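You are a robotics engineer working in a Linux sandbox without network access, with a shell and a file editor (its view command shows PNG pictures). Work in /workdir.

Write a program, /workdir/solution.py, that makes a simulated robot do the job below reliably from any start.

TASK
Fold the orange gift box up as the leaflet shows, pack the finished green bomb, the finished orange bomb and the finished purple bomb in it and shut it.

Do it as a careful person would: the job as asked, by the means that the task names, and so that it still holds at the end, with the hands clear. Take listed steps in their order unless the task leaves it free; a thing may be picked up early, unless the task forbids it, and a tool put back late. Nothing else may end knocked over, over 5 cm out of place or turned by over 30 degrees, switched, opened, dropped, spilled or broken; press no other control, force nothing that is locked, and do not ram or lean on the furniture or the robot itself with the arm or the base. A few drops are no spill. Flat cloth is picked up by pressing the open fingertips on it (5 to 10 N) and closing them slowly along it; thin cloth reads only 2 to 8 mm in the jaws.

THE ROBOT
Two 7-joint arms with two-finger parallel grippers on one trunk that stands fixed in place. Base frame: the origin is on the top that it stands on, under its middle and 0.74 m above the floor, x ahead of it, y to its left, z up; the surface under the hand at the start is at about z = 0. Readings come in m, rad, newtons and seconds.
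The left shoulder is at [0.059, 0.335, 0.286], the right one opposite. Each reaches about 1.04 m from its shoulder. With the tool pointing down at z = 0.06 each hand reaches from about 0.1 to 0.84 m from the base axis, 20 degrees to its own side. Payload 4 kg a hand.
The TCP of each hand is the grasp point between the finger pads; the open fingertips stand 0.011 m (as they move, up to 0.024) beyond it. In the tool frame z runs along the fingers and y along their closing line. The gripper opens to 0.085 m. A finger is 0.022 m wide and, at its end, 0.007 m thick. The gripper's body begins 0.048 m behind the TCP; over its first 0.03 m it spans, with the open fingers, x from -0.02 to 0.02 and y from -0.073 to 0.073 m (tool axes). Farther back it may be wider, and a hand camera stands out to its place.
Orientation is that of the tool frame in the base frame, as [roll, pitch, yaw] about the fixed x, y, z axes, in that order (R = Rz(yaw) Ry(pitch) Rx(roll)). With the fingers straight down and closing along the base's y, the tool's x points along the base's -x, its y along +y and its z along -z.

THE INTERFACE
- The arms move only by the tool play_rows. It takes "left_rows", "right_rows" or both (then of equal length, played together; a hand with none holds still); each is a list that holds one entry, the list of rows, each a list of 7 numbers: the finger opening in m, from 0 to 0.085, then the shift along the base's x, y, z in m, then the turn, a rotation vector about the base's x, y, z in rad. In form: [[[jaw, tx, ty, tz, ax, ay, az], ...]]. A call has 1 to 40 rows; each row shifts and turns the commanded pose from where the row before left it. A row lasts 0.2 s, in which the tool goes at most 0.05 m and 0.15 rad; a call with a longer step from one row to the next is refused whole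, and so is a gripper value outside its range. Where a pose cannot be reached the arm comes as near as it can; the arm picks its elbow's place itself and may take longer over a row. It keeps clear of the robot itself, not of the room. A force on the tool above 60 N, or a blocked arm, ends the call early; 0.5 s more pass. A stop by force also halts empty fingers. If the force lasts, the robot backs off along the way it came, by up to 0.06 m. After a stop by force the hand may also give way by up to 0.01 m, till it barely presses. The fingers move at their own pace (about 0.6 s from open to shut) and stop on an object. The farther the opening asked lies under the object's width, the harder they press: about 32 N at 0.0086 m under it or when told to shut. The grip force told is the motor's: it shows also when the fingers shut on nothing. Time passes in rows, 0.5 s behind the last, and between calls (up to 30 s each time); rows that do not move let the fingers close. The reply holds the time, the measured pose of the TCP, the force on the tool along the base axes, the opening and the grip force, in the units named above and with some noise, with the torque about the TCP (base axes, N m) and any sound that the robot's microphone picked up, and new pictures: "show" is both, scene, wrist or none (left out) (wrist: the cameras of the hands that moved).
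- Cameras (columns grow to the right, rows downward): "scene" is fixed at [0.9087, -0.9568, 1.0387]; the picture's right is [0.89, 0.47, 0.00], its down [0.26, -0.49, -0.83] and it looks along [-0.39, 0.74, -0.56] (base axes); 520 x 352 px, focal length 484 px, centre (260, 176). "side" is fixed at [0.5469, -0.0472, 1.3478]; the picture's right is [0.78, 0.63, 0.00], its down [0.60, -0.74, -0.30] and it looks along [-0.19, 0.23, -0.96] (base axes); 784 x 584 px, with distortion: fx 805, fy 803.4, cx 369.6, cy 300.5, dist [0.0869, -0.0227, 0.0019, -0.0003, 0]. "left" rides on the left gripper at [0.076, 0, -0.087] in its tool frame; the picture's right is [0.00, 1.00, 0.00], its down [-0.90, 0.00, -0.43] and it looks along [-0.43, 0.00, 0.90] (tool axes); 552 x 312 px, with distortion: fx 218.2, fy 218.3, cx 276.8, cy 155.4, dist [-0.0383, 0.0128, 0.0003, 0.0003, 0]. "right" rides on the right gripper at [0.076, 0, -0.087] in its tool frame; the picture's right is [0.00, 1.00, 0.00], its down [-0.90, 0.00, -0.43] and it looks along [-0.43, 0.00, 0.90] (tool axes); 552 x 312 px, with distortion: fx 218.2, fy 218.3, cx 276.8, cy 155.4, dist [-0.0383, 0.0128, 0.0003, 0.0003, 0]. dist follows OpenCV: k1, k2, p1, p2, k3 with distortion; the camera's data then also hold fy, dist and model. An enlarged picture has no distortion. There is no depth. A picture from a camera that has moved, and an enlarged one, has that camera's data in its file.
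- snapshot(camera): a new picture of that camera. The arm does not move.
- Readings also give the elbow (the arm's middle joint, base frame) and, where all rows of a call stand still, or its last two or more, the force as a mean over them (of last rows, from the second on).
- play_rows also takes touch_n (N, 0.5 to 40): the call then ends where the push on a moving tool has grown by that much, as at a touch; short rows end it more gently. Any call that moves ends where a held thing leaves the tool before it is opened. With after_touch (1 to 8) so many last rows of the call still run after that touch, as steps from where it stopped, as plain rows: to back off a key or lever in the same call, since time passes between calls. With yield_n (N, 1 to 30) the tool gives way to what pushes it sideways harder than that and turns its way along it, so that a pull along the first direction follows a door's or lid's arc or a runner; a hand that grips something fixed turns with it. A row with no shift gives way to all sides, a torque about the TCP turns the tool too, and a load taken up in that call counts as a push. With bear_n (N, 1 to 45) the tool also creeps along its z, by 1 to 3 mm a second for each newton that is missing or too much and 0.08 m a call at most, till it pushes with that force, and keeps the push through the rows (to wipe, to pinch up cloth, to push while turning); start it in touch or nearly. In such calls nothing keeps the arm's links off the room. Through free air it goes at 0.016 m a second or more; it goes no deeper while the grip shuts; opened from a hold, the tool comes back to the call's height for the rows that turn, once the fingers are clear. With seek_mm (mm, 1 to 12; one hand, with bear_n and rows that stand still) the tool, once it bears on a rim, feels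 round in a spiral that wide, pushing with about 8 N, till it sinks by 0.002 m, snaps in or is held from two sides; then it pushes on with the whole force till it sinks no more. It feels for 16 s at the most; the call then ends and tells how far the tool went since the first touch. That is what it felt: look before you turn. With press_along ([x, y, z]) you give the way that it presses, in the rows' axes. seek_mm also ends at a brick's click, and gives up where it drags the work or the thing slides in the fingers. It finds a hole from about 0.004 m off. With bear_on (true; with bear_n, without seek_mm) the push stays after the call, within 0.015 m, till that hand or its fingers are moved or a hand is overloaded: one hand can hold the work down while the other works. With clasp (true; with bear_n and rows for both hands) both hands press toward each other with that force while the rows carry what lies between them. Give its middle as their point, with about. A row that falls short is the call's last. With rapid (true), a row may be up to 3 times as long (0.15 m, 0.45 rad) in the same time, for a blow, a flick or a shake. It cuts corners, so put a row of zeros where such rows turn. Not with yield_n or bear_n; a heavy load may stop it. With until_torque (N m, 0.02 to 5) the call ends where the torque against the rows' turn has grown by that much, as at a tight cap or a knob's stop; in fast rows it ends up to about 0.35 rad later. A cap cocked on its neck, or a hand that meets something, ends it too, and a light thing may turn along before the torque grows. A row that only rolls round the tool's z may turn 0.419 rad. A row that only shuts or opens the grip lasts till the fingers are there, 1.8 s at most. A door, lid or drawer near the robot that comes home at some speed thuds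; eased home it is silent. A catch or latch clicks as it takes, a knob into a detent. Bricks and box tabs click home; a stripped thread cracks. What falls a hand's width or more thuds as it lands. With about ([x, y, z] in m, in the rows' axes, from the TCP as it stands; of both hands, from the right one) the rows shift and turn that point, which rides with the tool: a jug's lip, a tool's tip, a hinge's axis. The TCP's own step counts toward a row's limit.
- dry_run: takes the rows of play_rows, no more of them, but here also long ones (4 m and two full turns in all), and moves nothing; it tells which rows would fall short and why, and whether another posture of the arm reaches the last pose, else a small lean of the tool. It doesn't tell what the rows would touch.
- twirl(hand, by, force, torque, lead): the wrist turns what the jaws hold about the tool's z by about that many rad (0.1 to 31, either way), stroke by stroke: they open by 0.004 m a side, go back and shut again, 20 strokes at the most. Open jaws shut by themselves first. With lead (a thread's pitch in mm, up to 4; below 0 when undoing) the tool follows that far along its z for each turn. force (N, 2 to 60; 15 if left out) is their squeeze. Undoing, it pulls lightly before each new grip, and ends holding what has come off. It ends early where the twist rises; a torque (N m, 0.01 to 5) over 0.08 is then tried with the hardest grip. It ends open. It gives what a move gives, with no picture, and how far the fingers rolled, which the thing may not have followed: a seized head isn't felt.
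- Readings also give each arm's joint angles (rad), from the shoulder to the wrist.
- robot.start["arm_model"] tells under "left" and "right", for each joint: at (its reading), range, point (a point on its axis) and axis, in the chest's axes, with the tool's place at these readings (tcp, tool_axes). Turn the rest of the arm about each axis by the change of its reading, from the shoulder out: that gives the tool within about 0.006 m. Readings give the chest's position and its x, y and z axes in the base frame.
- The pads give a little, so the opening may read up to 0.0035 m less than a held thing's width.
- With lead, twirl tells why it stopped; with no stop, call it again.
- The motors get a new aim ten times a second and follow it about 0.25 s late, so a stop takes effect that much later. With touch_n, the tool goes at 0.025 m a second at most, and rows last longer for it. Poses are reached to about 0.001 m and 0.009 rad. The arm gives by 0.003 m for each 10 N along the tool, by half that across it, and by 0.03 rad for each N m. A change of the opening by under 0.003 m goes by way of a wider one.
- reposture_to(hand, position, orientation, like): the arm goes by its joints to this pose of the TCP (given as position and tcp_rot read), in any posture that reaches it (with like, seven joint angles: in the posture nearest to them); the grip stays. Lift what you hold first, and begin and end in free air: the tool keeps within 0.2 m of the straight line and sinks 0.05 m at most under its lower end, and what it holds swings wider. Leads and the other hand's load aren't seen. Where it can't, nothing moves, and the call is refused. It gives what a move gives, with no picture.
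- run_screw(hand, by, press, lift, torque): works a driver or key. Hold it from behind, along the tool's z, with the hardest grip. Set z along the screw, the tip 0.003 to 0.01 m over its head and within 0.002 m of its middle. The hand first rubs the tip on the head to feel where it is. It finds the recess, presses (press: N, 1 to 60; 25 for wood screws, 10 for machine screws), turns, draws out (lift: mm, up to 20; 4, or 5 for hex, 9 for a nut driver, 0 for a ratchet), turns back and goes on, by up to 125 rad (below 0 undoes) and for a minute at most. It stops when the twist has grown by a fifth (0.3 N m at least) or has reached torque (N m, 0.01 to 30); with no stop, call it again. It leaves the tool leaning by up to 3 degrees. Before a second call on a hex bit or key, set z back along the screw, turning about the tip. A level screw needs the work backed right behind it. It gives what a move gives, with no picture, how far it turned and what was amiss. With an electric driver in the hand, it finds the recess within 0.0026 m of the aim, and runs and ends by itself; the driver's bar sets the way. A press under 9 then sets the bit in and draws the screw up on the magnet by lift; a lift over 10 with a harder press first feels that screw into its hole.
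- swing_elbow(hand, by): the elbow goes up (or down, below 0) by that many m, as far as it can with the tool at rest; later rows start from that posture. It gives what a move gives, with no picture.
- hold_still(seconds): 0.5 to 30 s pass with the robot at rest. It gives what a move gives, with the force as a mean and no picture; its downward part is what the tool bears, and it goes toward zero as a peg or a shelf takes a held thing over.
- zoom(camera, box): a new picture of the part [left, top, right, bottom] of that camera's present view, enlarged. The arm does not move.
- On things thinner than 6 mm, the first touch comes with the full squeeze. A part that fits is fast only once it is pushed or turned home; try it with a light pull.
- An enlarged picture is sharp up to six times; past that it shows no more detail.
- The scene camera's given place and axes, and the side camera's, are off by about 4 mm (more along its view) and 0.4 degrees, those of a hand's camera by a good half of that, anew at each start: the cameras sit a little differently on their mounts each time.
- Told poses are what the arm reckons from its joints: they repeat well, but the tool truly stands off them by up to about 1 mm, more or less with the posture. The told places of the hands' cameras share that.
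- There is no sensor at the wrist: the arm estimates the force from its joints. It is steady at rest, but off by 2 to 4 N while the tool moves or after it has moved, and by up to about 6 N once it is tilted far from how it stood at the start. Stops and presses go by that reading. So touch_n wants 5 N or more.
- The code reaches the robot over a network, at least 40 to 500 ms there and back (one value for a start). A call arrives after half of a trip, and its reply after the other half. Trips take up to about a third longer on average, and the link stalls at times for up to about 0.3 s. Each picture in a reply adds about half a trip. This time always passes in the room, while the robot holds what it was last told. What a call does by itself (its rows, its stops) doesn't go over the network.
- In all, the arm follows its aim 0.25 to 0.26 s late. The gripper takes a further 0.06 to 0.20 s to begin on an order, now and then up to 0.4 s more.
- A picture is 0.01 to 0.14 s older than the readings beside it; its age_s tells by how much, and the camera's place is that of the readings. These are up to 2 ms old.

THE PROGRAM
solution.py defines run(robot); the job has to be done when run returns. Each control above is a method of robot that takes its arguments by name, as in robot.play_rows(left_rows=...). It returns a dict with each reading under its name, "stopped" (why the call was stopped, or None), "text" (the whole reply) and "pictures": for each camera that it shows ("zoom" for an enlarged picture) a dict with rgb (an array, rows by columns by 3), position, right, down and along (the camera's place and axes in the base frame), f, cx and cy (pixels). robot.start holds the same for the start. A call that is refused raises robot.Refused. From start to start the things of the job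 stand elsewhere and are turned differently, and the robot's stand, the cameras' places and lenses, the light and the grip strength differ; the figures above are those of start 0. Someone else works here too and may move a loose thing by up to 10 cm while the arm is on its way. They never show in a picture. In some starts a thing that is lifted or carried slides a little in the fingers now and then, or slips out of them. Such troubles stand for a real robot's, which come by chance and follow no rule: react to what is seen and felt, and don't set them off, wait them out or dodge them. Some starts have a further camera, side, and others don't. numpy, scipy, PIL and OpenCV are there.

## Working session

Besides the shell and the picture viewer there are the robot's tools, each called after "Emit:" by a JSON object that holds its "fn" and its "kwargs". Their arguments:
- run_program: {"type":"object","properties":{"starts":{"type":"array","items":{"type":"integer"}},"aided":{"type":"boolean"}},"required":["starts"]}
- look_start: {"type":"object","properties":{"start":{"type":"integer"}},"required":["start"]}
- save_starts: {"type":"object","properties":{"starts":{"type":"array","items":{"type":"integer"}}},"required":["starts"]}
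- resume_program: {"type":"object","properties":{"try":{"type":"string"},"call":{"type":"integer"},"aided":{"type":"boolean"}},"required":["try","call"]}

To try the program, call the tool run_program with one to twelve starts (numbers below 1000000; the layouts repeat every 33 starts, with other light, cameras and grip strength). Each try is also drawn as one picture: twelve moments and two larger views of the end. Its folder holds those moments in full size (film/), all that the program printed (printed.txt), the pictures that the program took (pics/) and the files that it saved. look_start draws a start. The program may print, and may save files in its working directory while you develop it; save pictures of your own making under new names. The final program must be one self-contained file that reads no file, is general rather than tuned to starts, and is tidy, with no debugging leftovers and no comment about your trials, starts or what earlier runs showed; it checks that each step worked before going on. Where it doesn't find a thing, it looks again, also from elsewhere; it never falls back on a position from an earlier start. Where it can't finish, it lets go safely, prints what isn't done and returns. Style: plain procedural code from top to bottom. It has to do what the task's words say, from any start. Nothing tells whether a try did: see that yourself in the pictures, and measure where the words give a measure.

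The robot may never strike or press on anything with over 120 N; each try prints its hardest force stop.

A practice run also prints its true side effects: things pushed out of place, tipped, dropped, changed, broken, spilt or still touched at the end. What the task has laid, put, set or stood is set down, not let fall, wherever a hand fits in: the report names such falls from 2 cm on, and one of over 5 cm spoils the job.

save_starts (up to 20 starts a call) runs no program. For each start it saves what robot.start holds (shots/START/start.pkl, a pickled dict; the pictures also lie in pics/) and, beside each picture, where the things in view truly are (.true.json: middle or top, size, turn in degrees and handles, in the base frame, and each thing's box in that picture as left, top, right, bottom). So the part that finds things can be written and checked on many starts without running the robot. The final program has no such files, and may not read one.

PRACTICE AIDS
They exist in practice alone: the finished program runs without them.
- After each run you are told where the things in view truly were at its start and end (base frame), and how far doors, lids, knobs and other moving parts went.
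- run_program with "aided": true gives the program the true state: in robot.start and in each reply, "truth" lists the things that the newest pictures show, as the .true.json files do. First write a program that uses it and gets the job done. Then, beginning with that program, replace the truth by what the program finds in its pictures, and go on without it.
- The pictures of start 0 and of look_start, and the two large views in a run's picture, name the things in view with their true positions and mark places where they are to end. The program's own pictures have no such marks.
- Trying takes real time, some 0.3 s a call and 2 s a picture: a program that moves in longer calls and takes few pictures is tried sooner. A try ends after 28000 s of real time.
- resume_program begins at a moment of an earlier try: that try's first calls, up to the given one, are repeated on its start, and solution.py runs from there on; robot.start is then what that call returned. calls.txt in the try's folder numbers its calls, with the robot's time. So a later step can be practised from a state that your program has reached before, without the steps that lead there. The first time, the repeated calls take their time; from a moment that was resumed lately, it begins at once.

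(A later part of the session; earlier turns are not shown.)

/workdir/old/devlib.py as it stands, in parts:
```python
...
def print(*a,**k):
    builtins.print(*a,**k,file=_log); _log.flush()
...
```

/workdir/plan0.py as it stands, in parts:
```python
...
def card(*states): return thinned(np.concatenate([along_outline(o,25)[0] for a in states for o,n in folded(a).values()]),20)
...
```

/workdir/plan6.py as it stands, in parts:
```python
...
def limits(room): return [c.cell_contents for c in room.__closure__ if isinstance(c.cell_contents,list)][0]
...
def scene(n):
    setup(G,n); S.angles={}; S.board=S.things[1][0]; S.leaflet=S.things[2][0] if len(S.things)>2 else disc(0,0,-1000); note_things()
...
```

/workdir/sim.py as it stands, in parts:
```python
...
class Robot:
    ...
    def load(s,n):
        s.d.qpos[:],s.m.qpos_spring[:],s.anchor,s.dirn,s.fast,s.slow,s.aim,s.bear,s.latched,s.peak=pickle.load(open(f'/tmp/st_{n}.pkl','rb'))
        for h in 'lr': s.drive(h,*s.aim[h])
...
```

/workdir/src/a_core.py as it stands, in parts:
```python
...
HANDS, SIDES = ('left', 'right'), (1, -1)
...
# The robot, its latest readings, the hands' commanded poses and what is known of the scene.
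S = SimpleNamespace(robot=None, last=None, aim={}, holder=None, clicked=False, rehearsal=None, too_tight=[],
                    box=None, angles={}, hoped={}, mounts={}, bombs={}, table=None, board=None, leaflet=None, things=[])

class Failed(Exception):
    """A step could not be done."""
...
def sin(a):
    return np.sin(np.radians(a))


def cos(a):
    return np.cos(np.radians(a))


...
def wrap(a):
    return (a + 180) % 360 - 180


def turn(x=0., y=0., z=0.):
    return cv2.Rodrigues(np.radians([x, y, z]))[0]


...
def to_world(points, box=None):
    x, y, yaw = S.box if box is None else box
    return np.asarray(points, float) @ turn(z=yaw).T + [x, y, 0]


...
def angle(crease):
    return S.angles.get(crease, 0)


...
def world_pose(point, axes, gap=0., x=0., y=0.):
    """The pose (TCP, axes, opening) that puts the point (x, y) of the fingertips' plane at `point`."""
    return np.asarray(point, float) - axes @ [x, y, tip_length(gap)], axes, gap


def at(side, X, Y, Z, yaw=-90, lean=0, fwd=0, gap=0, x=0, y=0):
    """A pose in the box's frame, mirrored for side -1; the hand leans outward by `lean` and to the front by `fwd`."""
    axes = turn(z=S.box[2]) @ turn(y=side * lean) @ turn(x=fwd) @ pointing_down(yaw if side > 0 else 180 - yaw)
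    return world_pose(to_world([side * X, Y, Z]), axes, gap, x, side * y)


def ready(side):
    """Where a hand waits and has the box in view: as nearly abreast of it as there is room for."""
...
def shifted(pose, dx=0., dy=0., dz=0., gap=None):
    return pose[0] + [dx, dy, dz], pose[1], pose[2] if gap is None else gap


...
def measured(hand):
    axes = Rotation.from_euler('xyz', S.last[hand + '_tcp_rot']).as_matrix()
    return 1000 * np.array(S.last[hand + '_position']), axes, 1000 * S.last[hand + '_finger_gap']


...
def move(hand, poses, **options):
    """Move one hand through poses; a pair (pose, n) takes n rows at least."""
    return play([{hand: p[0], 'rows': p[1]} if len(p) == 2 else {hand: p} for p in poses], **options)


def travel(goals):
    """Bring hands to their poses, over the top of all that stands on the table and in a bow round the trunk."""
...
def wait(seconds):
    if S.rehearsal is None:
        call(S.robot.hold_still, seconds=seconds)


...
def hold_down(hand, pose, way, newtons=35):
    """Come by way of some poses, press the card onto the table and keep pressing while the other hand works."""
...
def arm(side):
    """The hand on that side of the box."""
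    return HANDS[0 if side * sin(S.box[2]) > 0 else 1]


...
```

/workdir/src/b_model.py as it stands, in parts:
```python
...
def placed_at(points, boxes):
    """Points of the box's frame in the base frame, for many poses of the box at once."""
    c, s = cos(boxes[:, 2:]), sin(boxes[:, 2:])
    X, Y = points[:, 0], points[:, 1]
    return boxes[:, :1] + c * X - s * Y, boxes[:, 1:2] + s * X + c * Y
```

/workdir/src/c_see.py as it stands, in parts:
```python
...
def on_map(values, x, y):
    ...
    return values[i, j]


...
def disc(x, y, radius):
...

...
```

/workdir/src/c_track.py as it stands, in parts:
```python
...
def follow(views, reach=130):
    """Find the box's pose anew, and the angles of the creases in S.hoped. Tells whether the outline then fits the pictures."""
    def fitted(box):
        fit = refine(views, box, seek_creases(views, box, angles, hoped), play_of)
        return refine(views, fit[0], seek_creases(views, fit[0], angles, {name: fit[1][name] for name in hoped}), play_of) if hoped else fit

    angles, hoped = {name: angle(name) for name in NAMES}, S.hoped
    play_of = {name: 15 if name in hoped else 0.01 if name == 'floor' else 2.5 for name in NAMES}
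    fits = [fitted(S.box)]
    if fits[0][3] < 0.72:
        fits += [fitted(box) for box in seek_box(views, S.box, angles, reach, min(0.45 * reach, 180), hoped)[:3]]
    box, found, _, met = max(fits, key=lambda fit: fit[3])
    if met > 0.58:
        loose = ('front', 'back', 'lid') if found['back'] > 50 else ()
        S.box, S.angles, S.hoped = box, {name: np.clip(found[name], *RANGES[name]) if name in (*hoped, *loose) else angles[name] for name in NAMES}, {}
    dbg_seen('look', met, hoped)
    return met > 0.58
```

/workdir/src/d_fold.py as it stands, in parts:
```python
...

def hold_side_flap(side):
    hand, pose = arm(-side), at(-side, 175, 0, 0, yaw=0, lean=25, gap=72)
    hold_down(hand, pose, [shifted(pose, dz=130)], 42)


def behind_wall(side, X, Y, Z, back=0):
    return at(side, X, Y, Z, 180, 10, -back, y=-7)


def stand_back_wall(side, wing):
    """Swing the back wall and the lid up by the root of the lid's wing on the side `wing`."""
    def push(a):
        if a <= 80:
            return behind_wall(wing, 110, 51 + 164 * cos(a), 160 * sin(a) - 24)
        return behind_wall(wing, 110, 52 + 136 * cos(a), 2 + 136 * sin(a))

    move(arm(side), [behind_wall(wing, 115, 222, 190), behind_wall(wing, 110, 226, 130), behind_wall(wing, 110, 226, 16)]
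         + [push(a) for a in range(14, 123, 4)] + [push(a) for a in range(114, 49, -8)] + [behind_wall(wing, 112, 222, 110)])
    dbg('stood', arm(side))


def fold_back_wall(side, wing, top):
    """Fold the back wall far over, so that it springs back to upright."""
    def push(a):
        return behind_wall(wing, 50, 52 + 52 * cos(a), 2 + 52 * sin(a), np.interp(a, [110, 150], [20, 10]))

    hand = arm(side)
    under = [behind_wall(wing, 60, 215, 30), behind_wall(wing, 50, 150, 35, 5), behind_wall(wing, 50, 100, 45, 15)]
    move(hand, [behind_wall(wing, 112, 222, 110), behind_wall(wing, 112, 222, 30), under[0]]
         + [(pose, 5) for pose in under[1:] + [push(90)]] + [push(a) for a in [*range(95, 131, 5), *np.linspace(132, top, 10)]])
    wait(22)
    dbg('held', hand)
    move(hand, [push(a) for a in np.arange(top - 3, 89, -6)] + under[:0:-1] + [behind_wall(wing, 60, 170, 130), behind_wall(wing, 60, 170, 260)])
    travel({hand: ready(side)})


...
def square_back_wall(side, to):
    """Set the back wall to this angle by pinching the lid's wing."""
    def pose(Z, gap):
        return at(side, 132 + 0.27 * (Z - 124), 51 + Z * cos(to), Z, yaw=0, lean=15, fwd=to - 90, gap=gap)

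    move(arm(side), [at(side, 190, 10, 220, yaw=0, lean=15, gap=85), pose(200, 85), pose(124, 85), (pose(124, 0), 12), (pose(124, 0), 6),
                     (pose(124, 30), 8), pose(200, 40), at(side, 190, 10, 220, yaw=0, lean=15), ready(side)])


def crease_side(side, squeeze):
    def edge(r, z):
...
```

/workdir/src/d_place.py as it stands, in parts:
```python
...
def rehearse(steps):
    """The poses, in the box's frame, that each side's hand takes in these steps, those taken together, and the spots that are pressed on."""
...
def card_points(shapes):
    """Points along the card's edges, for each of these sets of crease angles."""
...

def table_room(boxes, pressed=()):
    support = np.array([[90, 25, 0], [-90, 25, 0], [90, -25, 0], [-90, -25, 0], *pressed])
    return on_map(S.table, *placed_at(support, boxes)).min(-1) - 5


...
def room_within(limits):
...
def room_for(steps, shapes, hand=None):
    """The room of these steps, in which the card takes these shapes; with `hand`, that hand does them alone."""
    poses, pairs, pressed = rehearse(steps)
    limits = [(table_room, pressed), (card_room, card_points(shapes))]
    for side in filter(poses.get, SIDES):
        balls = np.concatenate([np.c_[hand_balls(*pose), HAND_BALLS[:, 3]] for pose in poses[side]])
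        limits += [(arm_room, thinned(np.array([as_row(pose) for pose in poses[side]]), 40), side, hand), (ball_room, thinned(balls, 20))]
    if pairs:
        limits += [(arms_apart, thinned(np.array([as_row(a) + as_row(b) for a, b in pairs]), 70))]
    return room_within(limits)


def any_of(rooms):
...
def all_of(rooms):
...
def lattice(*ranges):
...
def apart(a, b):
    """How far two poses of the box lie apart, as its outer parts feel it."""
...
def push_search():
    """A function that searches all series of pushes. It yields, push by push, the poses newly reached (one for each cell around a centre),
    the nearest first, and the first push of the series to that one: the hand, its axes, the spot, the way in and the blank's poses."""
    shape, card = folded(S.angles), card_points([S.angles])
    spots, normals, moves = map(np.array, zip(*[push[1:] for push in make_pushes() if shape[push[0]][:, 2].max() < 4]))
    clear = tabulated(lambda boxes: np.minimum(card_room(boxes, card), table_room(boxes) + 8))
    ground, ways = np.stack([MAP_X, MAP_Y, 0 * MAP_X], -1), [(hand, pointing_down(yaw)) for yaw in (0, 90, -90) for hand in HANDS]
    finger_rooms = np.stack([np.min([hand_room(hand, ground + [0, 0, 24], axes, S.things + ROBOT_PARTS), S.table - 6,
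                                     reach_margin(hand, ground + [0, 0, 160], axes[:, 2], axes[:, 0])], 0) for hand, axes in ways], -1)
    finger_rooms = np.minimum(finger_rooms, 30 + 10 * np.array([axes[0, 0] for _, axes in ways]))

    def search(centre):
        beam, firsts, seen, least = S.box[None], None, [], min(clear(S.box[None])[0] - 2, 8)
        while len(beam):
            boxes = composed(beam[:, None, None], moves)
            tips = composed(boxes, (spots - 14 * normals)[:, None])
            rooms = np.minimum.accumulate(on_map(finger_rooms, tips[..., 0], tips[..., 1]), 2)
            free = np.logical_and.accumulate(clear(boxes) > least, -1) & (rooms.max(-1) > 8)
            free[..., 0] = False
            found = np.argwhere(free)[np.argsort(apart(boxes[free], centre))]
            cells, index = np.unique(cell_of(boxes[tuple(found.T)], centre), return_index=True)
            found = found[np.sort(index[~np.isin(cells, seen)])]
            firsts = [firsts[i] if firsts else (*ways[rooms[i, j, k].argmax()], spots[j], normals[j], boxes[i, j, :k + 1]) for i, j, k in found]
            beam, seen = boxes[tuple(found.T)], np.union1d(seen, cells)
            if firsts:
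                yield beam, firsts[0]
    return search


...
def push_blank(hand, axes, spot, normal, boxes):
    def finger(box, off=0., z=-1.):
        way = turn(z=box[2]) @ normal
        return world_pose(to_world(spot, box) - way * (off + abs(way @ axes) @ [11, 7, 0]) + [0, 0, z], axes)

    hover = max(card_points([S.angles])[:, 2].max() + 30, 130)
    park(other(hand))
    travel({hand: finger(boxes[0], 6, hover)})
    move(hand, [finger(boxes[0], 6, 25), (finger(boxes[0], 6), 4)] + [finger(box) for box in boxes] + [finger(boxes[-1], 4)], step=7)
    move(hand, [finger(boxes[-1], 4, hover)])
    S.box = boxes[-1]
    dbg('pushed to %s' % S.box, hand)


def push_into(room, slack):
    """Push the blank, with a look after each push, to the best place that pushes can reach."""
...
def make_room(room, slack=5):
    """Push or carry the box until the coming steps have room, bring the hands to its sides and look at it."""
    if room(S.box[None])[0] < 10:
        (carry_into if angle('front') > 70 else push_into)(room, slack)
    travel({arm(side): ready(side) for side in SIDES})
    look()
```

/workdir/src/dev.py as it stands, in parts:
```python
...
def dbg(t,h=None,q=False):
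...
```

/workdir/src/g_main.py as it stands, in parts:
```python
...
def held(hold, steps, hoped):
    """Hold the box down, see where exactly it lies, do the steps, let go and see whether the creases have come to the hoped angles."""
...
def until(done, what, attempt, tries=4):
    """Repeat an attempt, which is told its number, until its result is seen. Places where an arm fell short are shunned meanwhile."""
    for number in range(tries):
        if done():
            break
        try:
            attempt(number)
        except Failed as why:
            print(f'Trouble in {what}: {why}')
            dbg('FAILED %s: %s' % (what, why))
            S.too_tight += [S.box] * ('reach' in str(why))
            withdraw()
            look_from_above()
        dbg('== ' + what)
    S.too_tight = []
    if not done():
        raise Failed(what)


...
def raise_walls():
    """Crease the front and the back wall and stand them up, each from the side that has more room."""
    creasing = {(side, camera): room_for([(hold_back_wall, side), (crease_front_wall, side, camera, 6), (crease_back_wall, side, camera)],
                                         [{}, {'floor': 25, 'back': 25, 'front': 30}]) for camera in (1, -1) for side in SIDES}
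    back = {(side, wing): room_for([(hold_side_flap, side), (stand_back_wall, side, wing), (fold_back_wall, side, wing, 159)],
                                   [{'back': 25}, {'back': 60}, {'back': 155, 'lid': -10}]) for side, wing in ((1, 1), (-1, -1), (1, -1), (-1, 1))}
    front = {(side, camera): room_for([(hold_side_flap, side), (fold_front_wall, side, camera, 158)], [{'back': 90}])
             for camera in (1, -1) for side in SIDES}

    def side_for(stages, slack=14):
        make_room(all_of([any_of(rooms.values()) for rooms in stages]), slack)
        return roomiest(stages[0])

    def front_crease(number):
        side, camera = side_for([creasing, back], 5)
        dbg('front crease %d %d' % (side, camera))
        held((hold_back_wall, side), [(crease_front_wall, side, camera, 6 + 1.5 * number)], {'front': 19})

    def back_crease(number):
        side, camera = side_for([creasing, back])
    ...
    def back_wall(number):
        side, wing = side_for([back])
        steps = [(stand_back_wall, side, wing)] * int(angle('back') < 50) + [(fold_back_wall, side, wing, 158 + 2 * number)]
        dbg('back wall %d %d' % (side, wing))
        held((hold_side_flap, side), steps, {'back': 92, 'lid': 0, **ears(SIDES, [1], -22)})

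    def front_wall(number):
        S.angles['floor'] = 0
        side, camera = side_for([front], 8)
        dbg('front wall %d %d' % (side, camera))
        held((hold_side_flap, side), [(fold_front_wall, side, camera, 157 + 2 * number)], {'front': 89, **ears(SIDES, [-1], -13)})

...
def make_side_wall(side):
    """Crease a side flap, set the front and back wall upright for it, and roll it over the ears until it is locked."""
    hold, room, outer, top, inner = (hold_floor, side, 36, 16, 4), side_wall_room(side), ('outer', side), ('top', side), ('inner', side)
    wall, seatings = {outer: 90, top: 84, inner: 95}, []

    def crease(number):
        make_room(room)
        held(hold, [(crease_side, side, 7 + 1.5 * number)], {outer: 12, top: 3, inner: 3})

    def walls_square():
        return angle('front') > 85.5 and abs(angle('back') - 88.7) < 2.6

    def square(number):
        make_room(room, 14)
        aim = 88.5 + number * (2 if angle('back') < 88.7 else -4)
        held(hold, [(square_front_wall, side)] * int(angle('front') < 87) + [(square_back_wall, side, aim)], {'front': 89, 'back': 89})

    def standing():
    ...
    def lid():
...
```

```bash
cd /workdir; python3 - <<'E'
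def sub(f,a,b,n=1):
    s=open(f).read(); assert s.count(a)>=1,(f,a); open(f,'w').write(s.replace(a,b) if n==0 else s.replace(a,b,n))
f='src/d_fold.py'
sub(f,'''def hold_side_flap(side):
    hand, pose = arm(-side), at(-side, 175, 0, 0, yaw=0, lean=25, gap=72)
    hold_down(hand, pose, [shifted(pose, dz=130)], 42)


def behind_wall(side, X, Y, Z, back=0):
    return at(side, X, Y, Z, 180, 10, -back, y=-7)
''','''def hold_side_flap(side, X, yaw, lean, swung):
    """Press the other hand's side flap down, X off the middle; the hand leans outward and is swung toward the front."""
    axes = turn(z=side * swung) @ at(-side, 0, 0, 0, yaw, lean)[1]
    pose = world_pose(to_world([-side * X, 0, 0]), axes, 72)
    hold_down(arm(-side), pose, [shifted(pose, dz=130)], 42)


def behind_wall(wing, camera, X, Y, Z, back=0):
    """The finger behind the back wall on the side `wing`, with the hand's camera inward (1) or outward (-1)."""
    return at(wing, X, Y, Z, 90 + 90 * camera, 10, -back, y=-7 * camera)
''')
sub(f,'''def stand_back_wall(side, wing):
    """Swing the back wall and the lid up by the root of the lid's wing on the side `wing`."""
    def push(a):
        if a <= 80:
            return behind_wall(wing, 110, 51 + 164 * cos(a), 160 * sin(a) - 24)
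        return behind_wall(wing, 110, 52 + 136 * cos(a), 2 + 136 * sin(a))

    move(arm(side), [behind_wall(wing, 115, 222, 190), behind_wall(wing, 110, 226, 130), behind_wall(wing, 110, 226, 16)]
         + [push(a) for a in range(14, 123, 4)] + [push(a) for a in range(114, 49, -8)] + [behind_wall(wing, 112, 222, 110)])
''','''def stand_back_wall(side, wing, camera):
    """Swing the back wall and the lid up by the root of a wing of the lid."""
    def push(a):
        return pose(110, 51 + 164 * cos(a), 160 * sin(a) - 24) if a <= 80 else pose(110, 52 + 136 * cos(a), 2 + 136 * sin(a))

    pose = partial(behind_wall, wing, camera)
    move(arm(side), [pose(115, 222, 190), pose(110, 226, 130), pose(110, 226, 16)]
         + [push(a) for a in range(14, 123, 4)] + [push(a) for a in range(114, 49, -8)] + [pose(112, 222, 110)])
''')
sub(f,'''def fold_back_wall(side, wing, top):
    """Fold the back wall far over, so that it springs back to upright."""
    def push(a):
        return behind_wall(wing, 50, 52 + 52 * cos(a), 2 + 52 * sin(a), np.interp(a, [110, 150], [20, 10]))

    hand = arm(side)
    under = [behind_wall(wing, 60, 215, 30), behind_wall(wing, 50, 150, 35, 5), behind_wall(wing, 50, 100, 45, 15)]
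    move(hand, [behind_wall(wing, 112, 222, 110), behind_wall(wing, 112, 222, 30), under[0]]
         + [(pose, 5) for pose in under[1:] + [push(90)]] + [push(a) for a in [*range(95, 131, 5), *np.linspace(132, top, 10)]])
    wait(22)
    dbg('held', hand)
    move(hand, [push(a) for a in np.arange(top - 3, 89, -6)] + under[:0:-1] + [behind_wall(wing, 60, 170, 130), behind_wall(wing, 60, 170, 260)])
''','''def fold_back_wall(side, wing, camera, top):
    """Fold the back wall far over, so that it springs back to upright."""
    def push(a):
        return pose(50, 52 + 52 * cos(a), 2 + 52 * sin(a), np.interp(a, [110, 150], [20, 10]))

    hand, pose = arm(side), partial(behind_wall, wing, camera)
    under = [pose(60, 215, 30), pose(50, 150, 35, 5), pose(50, 100, 45, 15)]
    move(hand, [pose(112, 222, 110), pose(112, 222, 30), under[0]]
         + [(stop, 5) for stop in under[1:] + [push(90)]] + [push(a) for a in [*range(95, 131, 5), *np.linspace(132, top, 10)]])
    wait(22)
    dbg('held', hand)
    move(hand, [push(a) for a in np.arange(top - 3, 89, -6)] + under[:0:-1] + [pose(60, 170, 130), pose(60, 170, 260)])
''')
f='src/d_place.py'
sub(f,'''def table_room(boxes, pressed=()):
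    support = np.array([[90, 25, 0], [-90, 25, 0], [90, -25, 0], [-90, -25, 0], *pressed])
    return on_map(S.table, *placed_at(support, boxes)).min(-1) - 5
''','''def table_room(boxes, card, pressed=()):
    """How far the floor, the spots that are pressed on and, with some to spare, the card's middle lie from the table's edge."""
    support = np.array([[90, 25, 0], [-90, 25, 0], [90, -25, 0], [-90, -25, 0], *pressed, card.mean(0)])
    return (on_map(S.table, *placed_at(support, boxes)) - np.r_[np.full(len(support) - 1, 5), 42]).min(-1)
''')
sub(f,"""    limits = [(table_room, pressed), (card_room, card_points(shapes))]""","""    limits = [(table_room, card_points(shapes[:1]), pressed), (card_room, card_points(shapes))]""")
sub(f,"table_room(boxes) + 8","table_room(boxes, card) + 8")
E
cat > plan11.py <<'E'
from plan6 import *
import itertools,pickle
def hand_pts(gap):
    P=[]
    def box(x0,x1,y0,y1,z0,z1,n=4): P.append(lattice(np.linspace(x0,x1,n),np.linspace(y0,y1,n),np.linspace(z0,z1,n)))
    g=gap/2
    box(-11,11,-13-g,13+g,0,40); box(-15,15,-28-g,28+g,40,55); box(-20,20,-72 if gap>40 else -61,72 if gap>40 else 61,55 if gap>40 else 75,122 if gap>40 else 100,6)
    for z in range(110,340,15): P.append(np.array([[44*cos(a),44*sin(a),z] for a in range(0,360,30)]))
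    box(-55,0,-20,20,105,145); box(40,98,-13,13,103,140); box(38,75,-48,48,150,195,6)
    return np.concatenate(P)*[1,1,-1]+[0,0,24]
from scipy.spatial import cKDTree
def hands_gap(steps,side):
    poses,pairs,_=rehearse(steps); H=poses[-side][-1]; H=(H[0]-3*H[1][:,2]*-1*5,H[1])
    T=cKDTree(H[0]+hand_pts(72)@H[1].T); P=hand_pts(0)
    return min(T.query(p+P@a.T)[0].min() for p,a in poses[side])
HOLD=[(X,y,l,s) for X in(175,215,235) for y in(0,180) for l in(10,25,38) for s in(-60,-30,0,30,60) if not(X==235 and s)]
def back_steps(side,wing,cam): return [(stand_back_wall,side,wing,cam),(fold_back_wall,side,wing,cam,159)]
SH=[{'floor':25,'back':25,'front':22},{'back':25},{'back':60},{'back':155,'lid':-10}]
if __name__=='__main__':
  scene(0); GAP={}
  for H in HOLD:
    GAP[H]={(w,c):hands_gap([(hold_side_flap,1,*H)]+back_steps(1,w,c),1) for w,c in((1,1),(-1,1),(-1,-1),(1,-1))}
    GAP[H].update({('f',c):hands_gap([(hold_side_flap,1,*H),(fold_front_wall,1,c,158)],1) for c in(1,-1)})
    if H[3] in(0,30,-30): print(H,' '.join('%s:%.0f'%(''.join(map(str,k)),v) for k,v in GAP[H].items()))
  pickle.dump(GAP,open('gap.pkl','wb'))
E
python3 plan11.py
```

```text
(175, 0, 10, -30) 11:109 -11:1 -1-1:1 1-1:150 f1:102 f-1:31
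(175, 0, 10, 0) 11:113 -11:4 -1-1:0 1-1:154 f1:107 f-1:26
(175, 0, 10, 30) 11:109 -11:2 -1-1:1 1-1:150 f1:103 f-1:17
(175, 0, 25, -30) 11:131 -11:35 -1-1:2 1-1:172 f1:129 f-1:60
(175, 0, 25, 0) 11:140 -11:39 -1-1:2 1-1:181 f1:135 f-1:53
(175, 0, 25, 30) 11:135 -11:31 -1-1:7 1-1:174 f1:116 f-1:31
(175, 0, 38, -30) 11:150 -11:57 -1-1:14 1-1:179 f1:151 f-1:84
(175, 0, 38, 0) 11:165 -11:69 -1-1:26 1-1:201 f1:157 f-1:77
(175, 0, 38, 30) 11:159 -11:59 -1-1:33 1-1:183 f1:127 f-1:43
(175, 180, 10, -30) 11:80 -11:1 -1-1:1 1-1:121 f1:68 f-1:1
(175, 180, 10, 0) 11:70 -11:2 -1-1:0 1-1:111 f1:64 f-1:12
(175, 180, 10, 30) 11:73 -11:1 -1-1:1 1-1:114 f1:78 f-1:10
(175, 180, 25, -30) 11:102 -11:5 -1-1:1 1-1:142 f1:96 f-1:24
(175, 180, 25, 0) 11:98 -11:2 -1-1:2 1-1:140 f1:95 f-1:30
(175, 180, 25, 30) 11:98 -11:2 -1-1:2 1-1:141 f1:100 f-1:31
(175, 180, 38, -30) 11:124 -11:28 -1-1:6 1-1:167 f1:123 f-1:55
(175, 180, 38, 0) 11:128 -11:30 -1-1:9 1-1:170 f1:126 f-1:51
(175, 180, 38, 30) 11:125 -11:28 -1-1:4 1-1:167 f1:123 f-1:43
(215, 0, 10, -30) 11:148 -11:21 -1-1:1 1-1:189 f1:142 f-1:65
(215, 0, 10, 0) 11:152 -11:26 -1-1:1 1-1:193 f1:147 f-1:63
(215, 0, 10, 30) 11:148 -11:20 -1-1:1 1-1:189 f1:142 f-1:57
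(215, 0, 25, -30) 11:171 -11:71 -1-1:30 1-1:209 f1:168 f-1:94
(215, 0, 25, 0) 11:179 -11:75 -1-1:33 1-1:221 f1:175 f-1:92
(215, 0, 25, 30) 11:173 -11:66 -1-1:28 1-1:214 f1:155 f-1:69
(215, 0, 38, -30) 11:184 -11:93 -1-1:53 1-1:218 f1:182 f-1:118
(215, 0, 38, 0) 11:204 -11:101 -1-1:65 1-1:241 f1:192 f-1:114
(215, 0, 38, 30) 11:197 -11:91 -1-1:63 1-1:222 f1:165 f-1:79
(215, 180, 10, -30) 11:120 -11:11 -1-1:1 1-1:160 f1:108 f-1:24
(215, 180, 10, 0) 11:110 -11:12 -1-1:1 1-1:151 f1:104 f-1:29
(215, 180, 10, 30) 11:113 -11:12 -1-1:1 1-1:154 f1:116 f-1:47
(215, 180, 25, -30) 11:141 -11:32 -1-1:6 1-1:182 f1:135 f-1:58
(215, 180, 25, 0) 11:138 -11:42 -1-1:2 1-1:180 f1:135 f-1:58
(215, 180, 25, 30) 11:138 -11:25 -1-1:3 1-1:180 f1:139 f-1:69
(215, 180, 38, -30) 11:164 -11:56 -1-1:29 1-1:207 f1:163 f-1:88
(215, 180, 38, 0) 11:168 -11:59 -1-1:28 1-1:210 f1:165 f-1:86
(215, 180, 38, 30) 11:165 -11:56 -1-1:31 1-1:207 f1:162 f-1:79
(235, 0, 10, 0) 11:172 -11:45 -1-1:2 1-1:213 f1:167 f-1:83
(235, 0, 25, 0) 11:199 -11:88 -1-1:51 1-1:241 f1:195 f-1:111
(235, 0, 38, 0) 11:224 -11:117 -1-1:79 1-1:261 f1:210 f-1:130
(235, 180, 10, 0) 11:129 -11:18 -1-1:2 1-1:170 f1:124 f-1:45
(235, 180, 25, 0) 11:158 -11:54 -1-1:19 1-1:200 f1:155 f-1:76
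(235, 180, 38, 0) 11:188 -11:74 -1-1:40 1-1:230 f1:185 f-1:105
```

```bash
cd /workdir; cat > plan12.py <<'E'
from plan11 import *
GAP=pickle.load(open('gap.pkl','rb'))
def sub_room(room,keep):
    return room_within([l for l in limits(room) if keep(l)])
for n in map(int,sys.argv[1:]):
    scene(n); t=time.time(); print('layout',n,S.box.round(),'start table',table_room(S.box[None],card_points([{}])))
    L=lattice(range(110,520,10),range(-400,401,12),range(-175,180,6))
    crease=any_of([room_for([(hold_back_wall, side), (crease_front_wall, side,c, 6), (crease_back_wall, side,c)],[{}, {'floor': 25, 'back': 25, "front": 30}]) for side in SIDES for c in SIDES])
    mc=crease(L,-2); L,mc=L[mc>-2],mc[mc>-2]; res=[]
    for side in SIDES:
        for w,c in((1,1),(-1,1),(-1,-1),(1,-1)):
            mw=np.minimum(mc,room_for(back_steps(side,side*w,c),SH)(L,-2)); ok=mw>-2
            if not ok.any(): continue
            for H in HOLD:
                if GAP[H][w,c]<20 or H[2]==10: continue
                room=room_for([(hold_side_flap,side,*H)]+back_steps(side,side*w,c),SH)
                m=np.minimum(mw[ok],room(L[ok],-2))
                near=abs(wrap(L[ok][:,2]-S.box[2]))<70
                for tag,k in(('near',near),('far',~near)):
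                    if k.any() and m[k].max()>-2: res.append((tag,round(m[k].max()),(m[k]>5).sum(),side,w,c,H,L[ok][k][m[k].argmax()],why(room,L[ok][k][m[k].argmax()])))
    for tag in('near','far'):
        for r in sorted([r for r in res if r[0]==tag],key=lambda r:-r[1]-r[2]/50)[:9 if tag=='near' else 2]: print('  ',*r)
    pickle.dump(res,open(f'res{n}.pkl','wb')); print('  t',time.time()-t,flush=True)
E
python3 plan12.py 14 25 10 > o1.txt & python3 plan12.py 28 29 30 > o2.txt; wait; cat o1.txt o2.txt
```

```text
layout 14 [ 204. -101.   58.] start table [111.]
   near 12 11 -1 -1 -1 (215, 0, 38, -60) [ 260. -196.   53.] table12
   near 12 5 -1 -1 -1 (215, 0, 38, 60) [ 260. -196.   53.] table12 arms17@(225 -17 24)
   near 12 5 -1 -1 -1 (215, 180, 38, 60) [ 260. -196.   53.] table12 arms17@(225 -17 24)
   near 12 3 -1 -1 -1 (215, 180, 38, -30) [ 260. -196.   53.] table12 ball14@(288 42 108)>b
   near 10 3 -1 -1 -1 (175, 0, 38, 30) [ 260. -196.   53.] table12 ball10@(321 -55 107)>b
   near 10 2 -1 -1 -1 (175, 0, 38, 0) [ 250. -196.   53.] table18 card13@(-249 15 18)>A ball10@(329 -25 107)>b ball10@(68 222 74)>f
   near 9 3 -1 -1 -1 (215, 0, 25, -30) [ 250. -208.   53.] table9 card11@(-151 86 17)>A ball15@(325 64 83)>b ball12@(68 222 74)>f
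   near 9 1 -1 -1 -1 (215, 180, 38, 0) [ 250. -208.   53.] table9 card11@(-151 86 17)>A ball9@(299 0 108)>b ball12@(68 222 74)>f
   near 9 1 -1 -1 -1 (215, 180, 38, 30) [ 250. -208.   53.] table9 card11@(-151 86 17)>A ball9@(288 -42 108)>b ball12@(68 222 74)>f
   far 17 18 1 -1 1 (215, 180, 25, -30) [ 240. -124.  -97.] ball17@(-111 233 24)>B
   far 17 17 1 -1 1 (215, 180, 38, -60) [ 240. -124.  -97.] ball17@(-111 233 24)>B ball17@(-257 73 108)>b
  t 25.86469030380249
layout 25 [168. -54.  68.] start table [150.58920271]
   near 4 0 -1 -1 -1 (175, 0, 38, 30) [ 240. -208.   53.] table12 card4@(-151 70 34)>A ball5@(68 222 74)>f
   near 4 0 -1 -1 -1 (215, 0, 25, 30) [ 240. -208.   53.] table12 card4@(-151 70 34)>A ball5@(68 222 74)>f
   near 4 0 -1 -1 -1 (215, 0, 38, -60) [ 240. -208.   53.] table12 card4@(-151 70 34)>A ball6@(231 28 41)>b ball5@(68 222 74)>f
   near 4 0 -1 -1 -1 (215, 0, 38, 30) [ 240. -208.   53.] table12 card4@(-151 70 34)>A ball12@(281 10 67)>b ball5@(68 222 74)>f
   near 4 0 -1 -1 -1 (215, 0, 38, 60) [ 240. -208.   53.] table12 card4@(-151 70 34)>A ball5@(68 222 74)>f
   near 4 0 -1 -1 -1 (215, 180, 38, 30) [ 240. -208.   53.] table12 card4@(-151 70 34)>A ball12@(281 10 67)>b ball5@(68 222 74)>f
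   near 4 0 -1 -1 -1 (215, 180, 38, 60) [ 240. -208.   53.] table12 card4@(-151 70 34)>A ball5@(68 222 74)>f
   near 3 0 -1 -1 -1 (215, 0, 25, -30) [ 300. -172.   47.] table4 card4@(249 36 8)>B ball3@(225 54 77)>b arms3@(226 7 28)
   near 3 0 -1 -1 -1 (215, 0, 25, 0) [ 250. -220.   47.] table4 card9@(-151 58 14)>A
   far 17 14 1 -1 1 (215, 180, 25, -30) [ 240. -124.  -97.] 
   far 13 17 1 -1 -1 (215, 0, 25, -30) [ 240. -136.  -91.] table15 card15@(-151 159 1)>B
  t 21.791569232940674
layout 10 [ 182. -135.  119.] start table [123.]
   near 11 12 -1 -1 -1 (175, 0, 38, 60) [ 270. -196.   59.] table15 card16@(-157 116 114)>A ball16@(124 275 93)>f arms11@(185 -17 24)
   near 8 3 1 1 1 (175, 0, 25, 60) [ 300. -196.   65.] table11 card17@(-157 169 56)>A arm8@(54 113 66) l L373 ball13@(124 275 93)>f
   near 8 3 1 1 1 (175, 0, 38, 30) [ 300. -196.   65.] table11 card17@(-157 169 56)>A arm8@(54 113 66) l L373 ball13@(124 275 93)>f
   near 8 3 1 1 1 (175, 0, 38, 60) [ 300. -196.   65.] table11 card17@(-157 169 56)>A arm8@(54 113 66) l L373 ball13@(124 275 93)>f
   near 8 3 1 1 1 (215, 0, 25, 60) [ 300. -196.   65.] table11 card17@(-157 169 56)>A arm8@(54 113 66) l L373 ball13@(124 275 93)>f
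   near 8 3 1 1 1 (215, 0, 38, 30) [ 300. -196.   65.] table11 card17@(-157 169 56)>A arm8@(54 113 66) l L373 ball13@(124 275 93)>f
   near 8 3 1 1 1 (215, 0, 38, 60) [ 300. -196.   65.] table11 card17@(-157 169 56)>A arm8@(54 113 66) l L373 ball13@(124 275 93)>f
   near 8 3 1 1 1 (235, 0, 38, 0) [ 300. -196.   65.] table11 card17@(-157 169 56)>A arm8@(54 113 66) l L373 ball13@(124 275 93)>f
   near 8 2 1 1 1 (215, 0, 25, 30) [ 300. -196.   65.] table11 card17@(-157 169 56)>A arm8@(54 113 66) l L373 ball13@(124 275 93)>f arm11@(-226 -7 28) r L261
   far 19 29 1 -1 1 (175, 0, 25, -30) [ 250. -196.  -97.] 
   far 19 29 1 -1 1 (175, 0, 38, -60) [ 250. -196.  -97.] 
  t 27.872788667678833
layout 28 [ 175. -195.   59.] start table [60.11528238]
   near 24 44 -1 -1 -1 (215, 180, 38, 30) [ 280. -136.   59.] 
   near 23 51 -1 -1 -1 (175, 0, 38, 30) [ 280. -136.   59.] 
   near 23 44 -1 -1 -1 (215, 0, 38, 30) [ 290. -136.   59.] 
   near 21 41 -1 -1 -1 (215, 0, 25, 30) [ 280. -148.   59.] 
   near 20 50 -1 -1 -1 (235, 180, 38, 0) [ 310. -136.   47.] 
   near 20 49 -1 -1 -1 (235, 0, 38, 0) [ 310. -136.   47.] 
   near 19 30 -1 -1 -1 (215, 0, 38, 60) [ 290. -124.   65.] 
   near 19 30 -1 -1 -1 (215, 180, 38, 60) [ 290. -124.   65.] 
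   near 18 57 -1 -1 -1 (215, 180, 38, 0) [ 290. -148.   53.] 
   far 29 154 1 -1 -1 (175, 0, 38, 0) [ 270.  -76. -151.] 
   far 29 129 1 -1 -1 (215, 0, 25, 0) [ 270.  -76. -151.] 
  t 39.46638560295105
layout 29 [ 231. -112.   67.] start table [68.53910524]
   near 18 30 -1 -1 -1 (215, 0, 38, 0) [ 310. -148.   47.] table18
   near 18 30 -1 -1 -1 (215, 180, 38, 0) [ 310. -148.   47.] table18
   near 18 27 -1 -1 -1 (235, 0, 38, 0) [ 310. -148.   47.] table18
   near 18 27 -1 -1 -1 (235, 180, 38, 0) [ 310. -148.   47.] table18
   near 16 22 -1 -1 -1 (215, 0, 25, 30) [ 270. -148.   59.] ball16@(265 -29 124)>b ball17@(68 222 74)>f
   near 15 23 -1 -1 -1 (175, 0, 38, 30) [ 280. -172.   53.] table15
   near 15 22 -1 -1 -1 (175, 0, 38, 0) [ 310. -148.   47.] table15 arms17@(194 -0 24)
   near 15 18 -1 -1 -1 (215, 0, 38, 30) [ 280. -172.   53.] table15
   near 15 18 -1 -1 -1 (215, 180, 38, 30) [ 280. -172.   53.] table15
   far 24 78 1 1 1 (175, 180, 25, -60) [ 270. -100.  -91.] 
   far 24 78 1 1 -1 (175, 180, 25, -60) [ 270. -100.  -91.] 
  t 27.860649347305298
layout 30 [141.  80. -81.] start table [171.]
   near 6 1 1 -1 1 (175, 0, 25, 0) [ 490. -364.  -67.] card6@(-140 -109 1)>B ball7@(-152 229 257)>L
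   near 6 1 1 -1 1 (175, 0, 25, 30) [ 490. -364.  -67.] card6@(-140 -109 1)>B ball7@(-152 229 257)>L
   near 6 1 1 -1 1 (175, 0, 38, 0) [ 490. -364.  -67.] card6@(-140 -109 1)>B ball7@(-152 229 257)>L arm9@(-184 0 142) l L461
   near 6 1 1 -1 1 (175, 0, 38, 30) [ 490. -364.  -67.] card6@(-140 -109 1)>B ball7@(-152 229 257)>L
   near 6 1 1 -1 1 (175, 0, 38, 60) [ 490. -364.  -67.] card6@(-140 -109 1)>B ball7@(-152 229 257)>L ball10@(-230 -146 107)>b
   near 6 1 1 -1 1 (175, 180, 38, 0) [ 490. -364.  -67.] card6@(-140 -109 1)>B ball7@(-152 229 257)>L arm9@(-184 0 142) l L461
   near 6 1 1 -1 1 (175, 180, 38, 30) [ 490. -364.  -67.] card6@(-140 -109 1)>B ball7@(-152 229 257)>L
   near 6 1 1 -1 1 (215, 0, 25, 0) [ 490. -364.  -67.] card6@(-140 -109 1)>B ball7@(-152 229 257)>L arm6@(-228 0 28) l L465
   near 6 1 1 -1 1 (215, 0, 25, 30) [ 490. -364.  -67.] card6@(-140 -109 1)>B ball7@(-152 229 257)>L
   far 24 68 1 -1 -1 (215, 0, 38, -30) [280. 128. 119.] 
   far 22 47 1 -1 -1 (215, 0, 38, -60) [270. 188. 125.] 
  t 31.10245704650879
```

```bash
cd /workdir; python3 - <<'E'
def sub(f,a,b,n=1):
    s=open(f).read(); assert s.count(a)>=1,(f,a); open(f,'w').write(s.replace(a,b) if n==0 else s.replace(a,b,n))
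f='src/d_fold.py'
sub(f,'''def hold_side_flap(side, X, yaw, lean, swung):
    """Press the other hand's side flap down, X off the middle; the hand leans outward and is swung toward the front."""
    axes = turn(z=side * swung) @ at(-side, 0, 0, 0, yaw, lean)[1]
''','''def hold_side_flap(side, X, lean, swung):
    """Press the other hand's side flap down, X off the middle; the hand leans outward and is swung toward the front."""
    axes = turn(z=side * swung) @ at(-side, 0, 0, 0, 0, lean)[1]
''')
sub(f,'''    """Set the back wall to this angle by pinching the lid's wing."""
    def pose(Z, gap):
        return at(side, 132 + 0.27 * (Z - 124), 51 + Z * cos(to), Z, yaw=0, lean=15, fwd=to - 90, gap=gap)

    move(arm(side), [at(side, 190, 10, 220, yaw=0, lean=15, gap=85), pose(200, 85), pose(124, 85), (pose(124, 0), 12), (pose(124, 0), 6),
                     (pose(124, 30), 8), pose(200, 40), at(side, 190, 10, 220, yaw=0, lean=15), ready(side)])
''','''    """Set the back wall to this angle by pinching the lid's wing."""
    def pose(back, Z, gap):
        return at(side, 132 + 0.27 * (Z - 124), 51 + Z * cos(back) - (Z - 68) * sin(angle('lid')), Z, yaw=0, lean=15, fwd=to - 90, gap=gap)

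    now = min(max(angle('back') + 5, 65), to)
    move(arm(side), [at(side, 190, 10, 220, yaw=0, lean=15, gap=85), pose(now, 200, 85), pose(now, 124, 85), (pose(to, 124, 0), 12),
                     (pose(to, 124, 0), 6), (pose(to, 124, 30), 8), pose(to, 200, 40), at(side, 190, 10, 220, yaw=0, lean=15), ready(side)])
''')
f='src/g_main.py'
sub(f,'''    back = {(side, wing): room_for([(hold_side_flap, side), (stand_back_wall, side, wing), (fold_back_wall, side, wing, 159)],
                                   [{'back': 25}, {'back': 60}, {'back': 155, 'lid': -10}]) for side, wing in ((1, 1), (-1, -1), (1, -1), (-1, 1))}
    front = {(side, camera): room_for([(hold_side_flap, side), (fold_front_wall, side, camera, 158)], [{'back': 90}])
             for camera in (1, -1) for side in SIDES}

    def side_for(stages, slack=14):
        make_room(all_of([any_of(rooms.values()) for rooms in stages]), slack)
''','''    holds = (175, 25, 0), (175, 38, 30), (215, 25, 30), (215, 38, 0), (215, 38, -45)
    ways = [(1, 1, hold) for hold in holds[:2]] + [(-1, 1, holds[0])] + [(-1, -1, hold) for hold in holds[1:]]
    back = {(hold, side, side * wing, camera): room_for([(hold_side_flap, side, *hold), (stand_back_wall, side, side * wing, camera),
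                                                         (fold_back_wall, side, side * wing, camera, 159)],
                                                        [{'back': 25}, {'back': 60}, {'back': 155, 'lid': -10}])
            for wing, camera, hold in ways for side in SIDES}
    front = {(hold, side, camera): room_for([(hold_side_flap, side, *hold), (fold_front_wall, side, camera, 158)], [{'back': 90}])
             for hold in holds for camera in (1, -1) for side in SIDES}

    def side_for(stages, slack=14):
        make_room(all_of([room_for([], [S.angles])] + [any_of(rooms.values()) for rooms in stages]), slack)
''')
sub(f,'''        side, wing = side_for([back])
        steps = [(stand_back_wall, side, wing)] * int(angle('back') < 50) + [(fold_back_wall, side, wing, 158 + 2 * number)]
        dbg('back wall %d %d' % (side, wing))
        held((hold_side_flap, side), steps,''','''        hold, side, *way = side_for([back])
        steps = [(stand_back_wall, side, *way)] * int(angle('back') < 50) + [(fold_back_wall, side, *way, 158 + 2 * number)]
        dbg('back wall %s %s %s' % (hold, side, way))
        held((hold_side_flap, side, *hold), steps,''')
sub(f,'''        side, camera = side_for([front], 8)
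        dbg('front wall %d %d' % (side, camera))
        held((hold_side_flap, side), [''','''        hold, side, camera = side_for([front], 8)
        dbg('front wall %s %d %d' % (hold, side, camera))
        held((hold_side_flap, side, *hold), [''')
sub(f,'''        aim = 88.5 + number * (2 if angle('back') < 88.7 else -4)
        held(hold, [(square_front_wall, side)] * int(angle('front') < 87) + [(square_back_wall, side, aim)], {'front': 89, 'back': 89})
''','''        aims.append(np.clip(aims[-1] + 88.7 - angle('back') if number else 88.5 + 0.4 * max(76 - angle('back'), 0), 81, 95))
        held(hold, [(square_front_wall, side)] * int(angle('front') < 87) + [(square_back_wall, side, aims[-1])], {'front': 89, 'back': 89})
''')
sub(f,"wall, seatings = {outer: 90, top: 84, inner: 95}, []","wall, aims, seatings = {outer: 90, top: 84, inner: 95}, [], []")
f='src/d_place.py'
sub(f,'''    finger_rooms = np.minimum(finger_rooms, 30 + 10 * np.array([axes[0, 0] for _, axes in ways]))
''','''    finger_rooms = np.minimum(finger_rooms, 30 + 10 * np.array([axes[0, 0] for _, axes in ways]))
    for hand, place in S.out_of_reach:
        finger_rooms[disc(*place[:2], 40) < 0, HANDS.index(hand)::2] = -1
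''')
sub(f,'''    travel({hand: finger(boxes[0], 6, hover)})
    move(hand, [finger(boxes[0], 6, 25), (finger(boxes[0], 6), 4)] + [finger(box) for box in boxes] + [finger(boxes[-1], 4)], step=7)
    move(hand, [finger(boxes[-1], 4, hover)])
''','''    try:
        travel({hand: finger(boxes[0], 6, hover)})
        move(hand, [finger(boxes[0], 6, 25), (finger(boxes[0], 6), 4)] + [finger(box) for box in boxes] + [finger(boxes[-1], 4)], step=7)
    except Failed:
        S.out_of_reach.append((hand, measured(hand)[0]))
        raise
    move(hand, [finger(boxes[-1], 4, hover)])
''')
sub(f,'''        (carry_into if angle('front') > 70 else push_into)(room, slack)
''','''        (carry_into if angle('front') > 70 else push_into)(room, slack)
    if room(S.box[None])[0] < -35:
        raise Failed('there is no room for the next step')
''')
sub('src/a_core.py',"too_tight=[],\n","too_tight=[], out_of_reach=[],\n")
sub('src/g_main.py',"            S.too_tight += [S.box] * ('reach' in str(why))\n","            S.too_tight += [S.box] * ('reach' in str(why) and bool(S.holder))\n")
f='src/c_track.py'
sub(f,'''    if met > 0.58:
        loose''','''    fitting = met > (0.58 if apart(box, S.box) < 250 else 0.8)
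    if fitting:
        loose''')
sub(f,"    return met > 0.58","    return fitting")
E
grep -n "too_tight" src/*.py; sed -n 1,60p mock.py
```

```text
src/a_core.py:17:S = SimpleNamespace(robot=None, last=None, aim={}, holder=None, clicked=False, rehearsal=None, too_tight=[], out_of_reach=[],
src/d_place.py:136:        margin = np.min([np.full(len(boxes), 99.)] + [apart(boxes, place) - 15 for place in S.too_tight], 0)
src/g_main.py:44:            S.too_tight += [S.box] * ('reach' in str(why) and bool(S.holder))
src/g_main.py:48:    S.too_tight = []
"""kinematic dry test of the flow: mock.py RUN (survey from recorded pictures, everything after it as hoped)"""
import sys,pickle,time
from recs import load
exec(open('solution.py').read())
R=load(sys.argv[1])
class Mock:
    class Refused(Exception): pass
    def __init__(s):
        s.p={h:[np.array([.38,k*.33,.32]),pointing_down(0),.085] for h,k in zip(HANDS,(1,-1))}; s.t=0; s.n=0; s.ball={h:False for h in HANDS}; s.start=s.reply(); s.rec=None
    def reply(s,stopped=None):
        r=dict(stopped=stopped,text='click',clock=s.t)
        for h,(p,ax,g) in s.p.items():
            reach=1000*p-WRIST_BACK*ax[:,2]-SHOULDER[h]; L=np.linalg.norm(reach); out=reach/L; up=np.array([0,0,1])-out*out[2]; run=(UPPER_ARM**2-FOREARM**2+L*L)/2/L
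            ball=.044<g<.0485
            r.update({h+'_position':p,h+'_tcp_rot':Rotation.from_matrix(ax).as_euler('xyz'),h+'_finger_gap':.05 if ball else g,h+'_grip_force':5*ball,h+'_contact_force':[0,0,0],
                      h+'_elbow':(SHOULDER[h]+run*out+up/np.linalg.norm(up)*np.sqrt(max(UPPER_ARM**2-run**2,0)))/1000})
        return r
    def play_rows(s,touch_n=None,left_rows=None,right_rows=None,**k):
        for h,rows in zip(HANDS,(left_rows,right_rows)):
            for r in (rows or [[]])[0]:
                assert np.linalg.norm(r[1:4])<=.05 and np.linalg.norm(r[4:])<=.15 and 0<=r[0]<=.085,r
                s.p[h]=[s.p[h][0]+r[1:4],Rotation.from_rotvec(r[4:]).as_matrix()@s.p[h][1],r[0]]
        s.t+=.5+.2*len((left_rows or right_rows)[0]); return s.reply('changed by' if touch_n else None)
    def hold_still(s,seconds): s.t+=seconds; return s.reply()
    def reposture_to(s,hand,position,**k): s.p[hand][:2]=np.array(position),pointing_down(0); return s.reply()
    def snapshot(s,camera):
        s.n+=1; return {'pictures':{camera:R[min((s.n-1)//2,3)]['pics'][camera]}}
    def zoom(s,**k): return {}
def dbg_look(*a): pass
def dbg_shot(*a): SHOTS.append(0)
_survey=survey
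def survey():
    _survey()
    global follow,seek_bomb,take_view
    def follow(v,reach=0): S.angles={**S.angles,**S.hoped}; S.hoped={}; log('look',S.last['clock']); return True
    def seek_bomb(v,c,near): return near,(0 if in_box(near) else .7)
    def take_view(h): SHOTS.append(0)
t=time.time(); run(Mock()); print('cpu',time.time()-t,'clock',S.last['clock'],'pictures',len(SHOTS))
```

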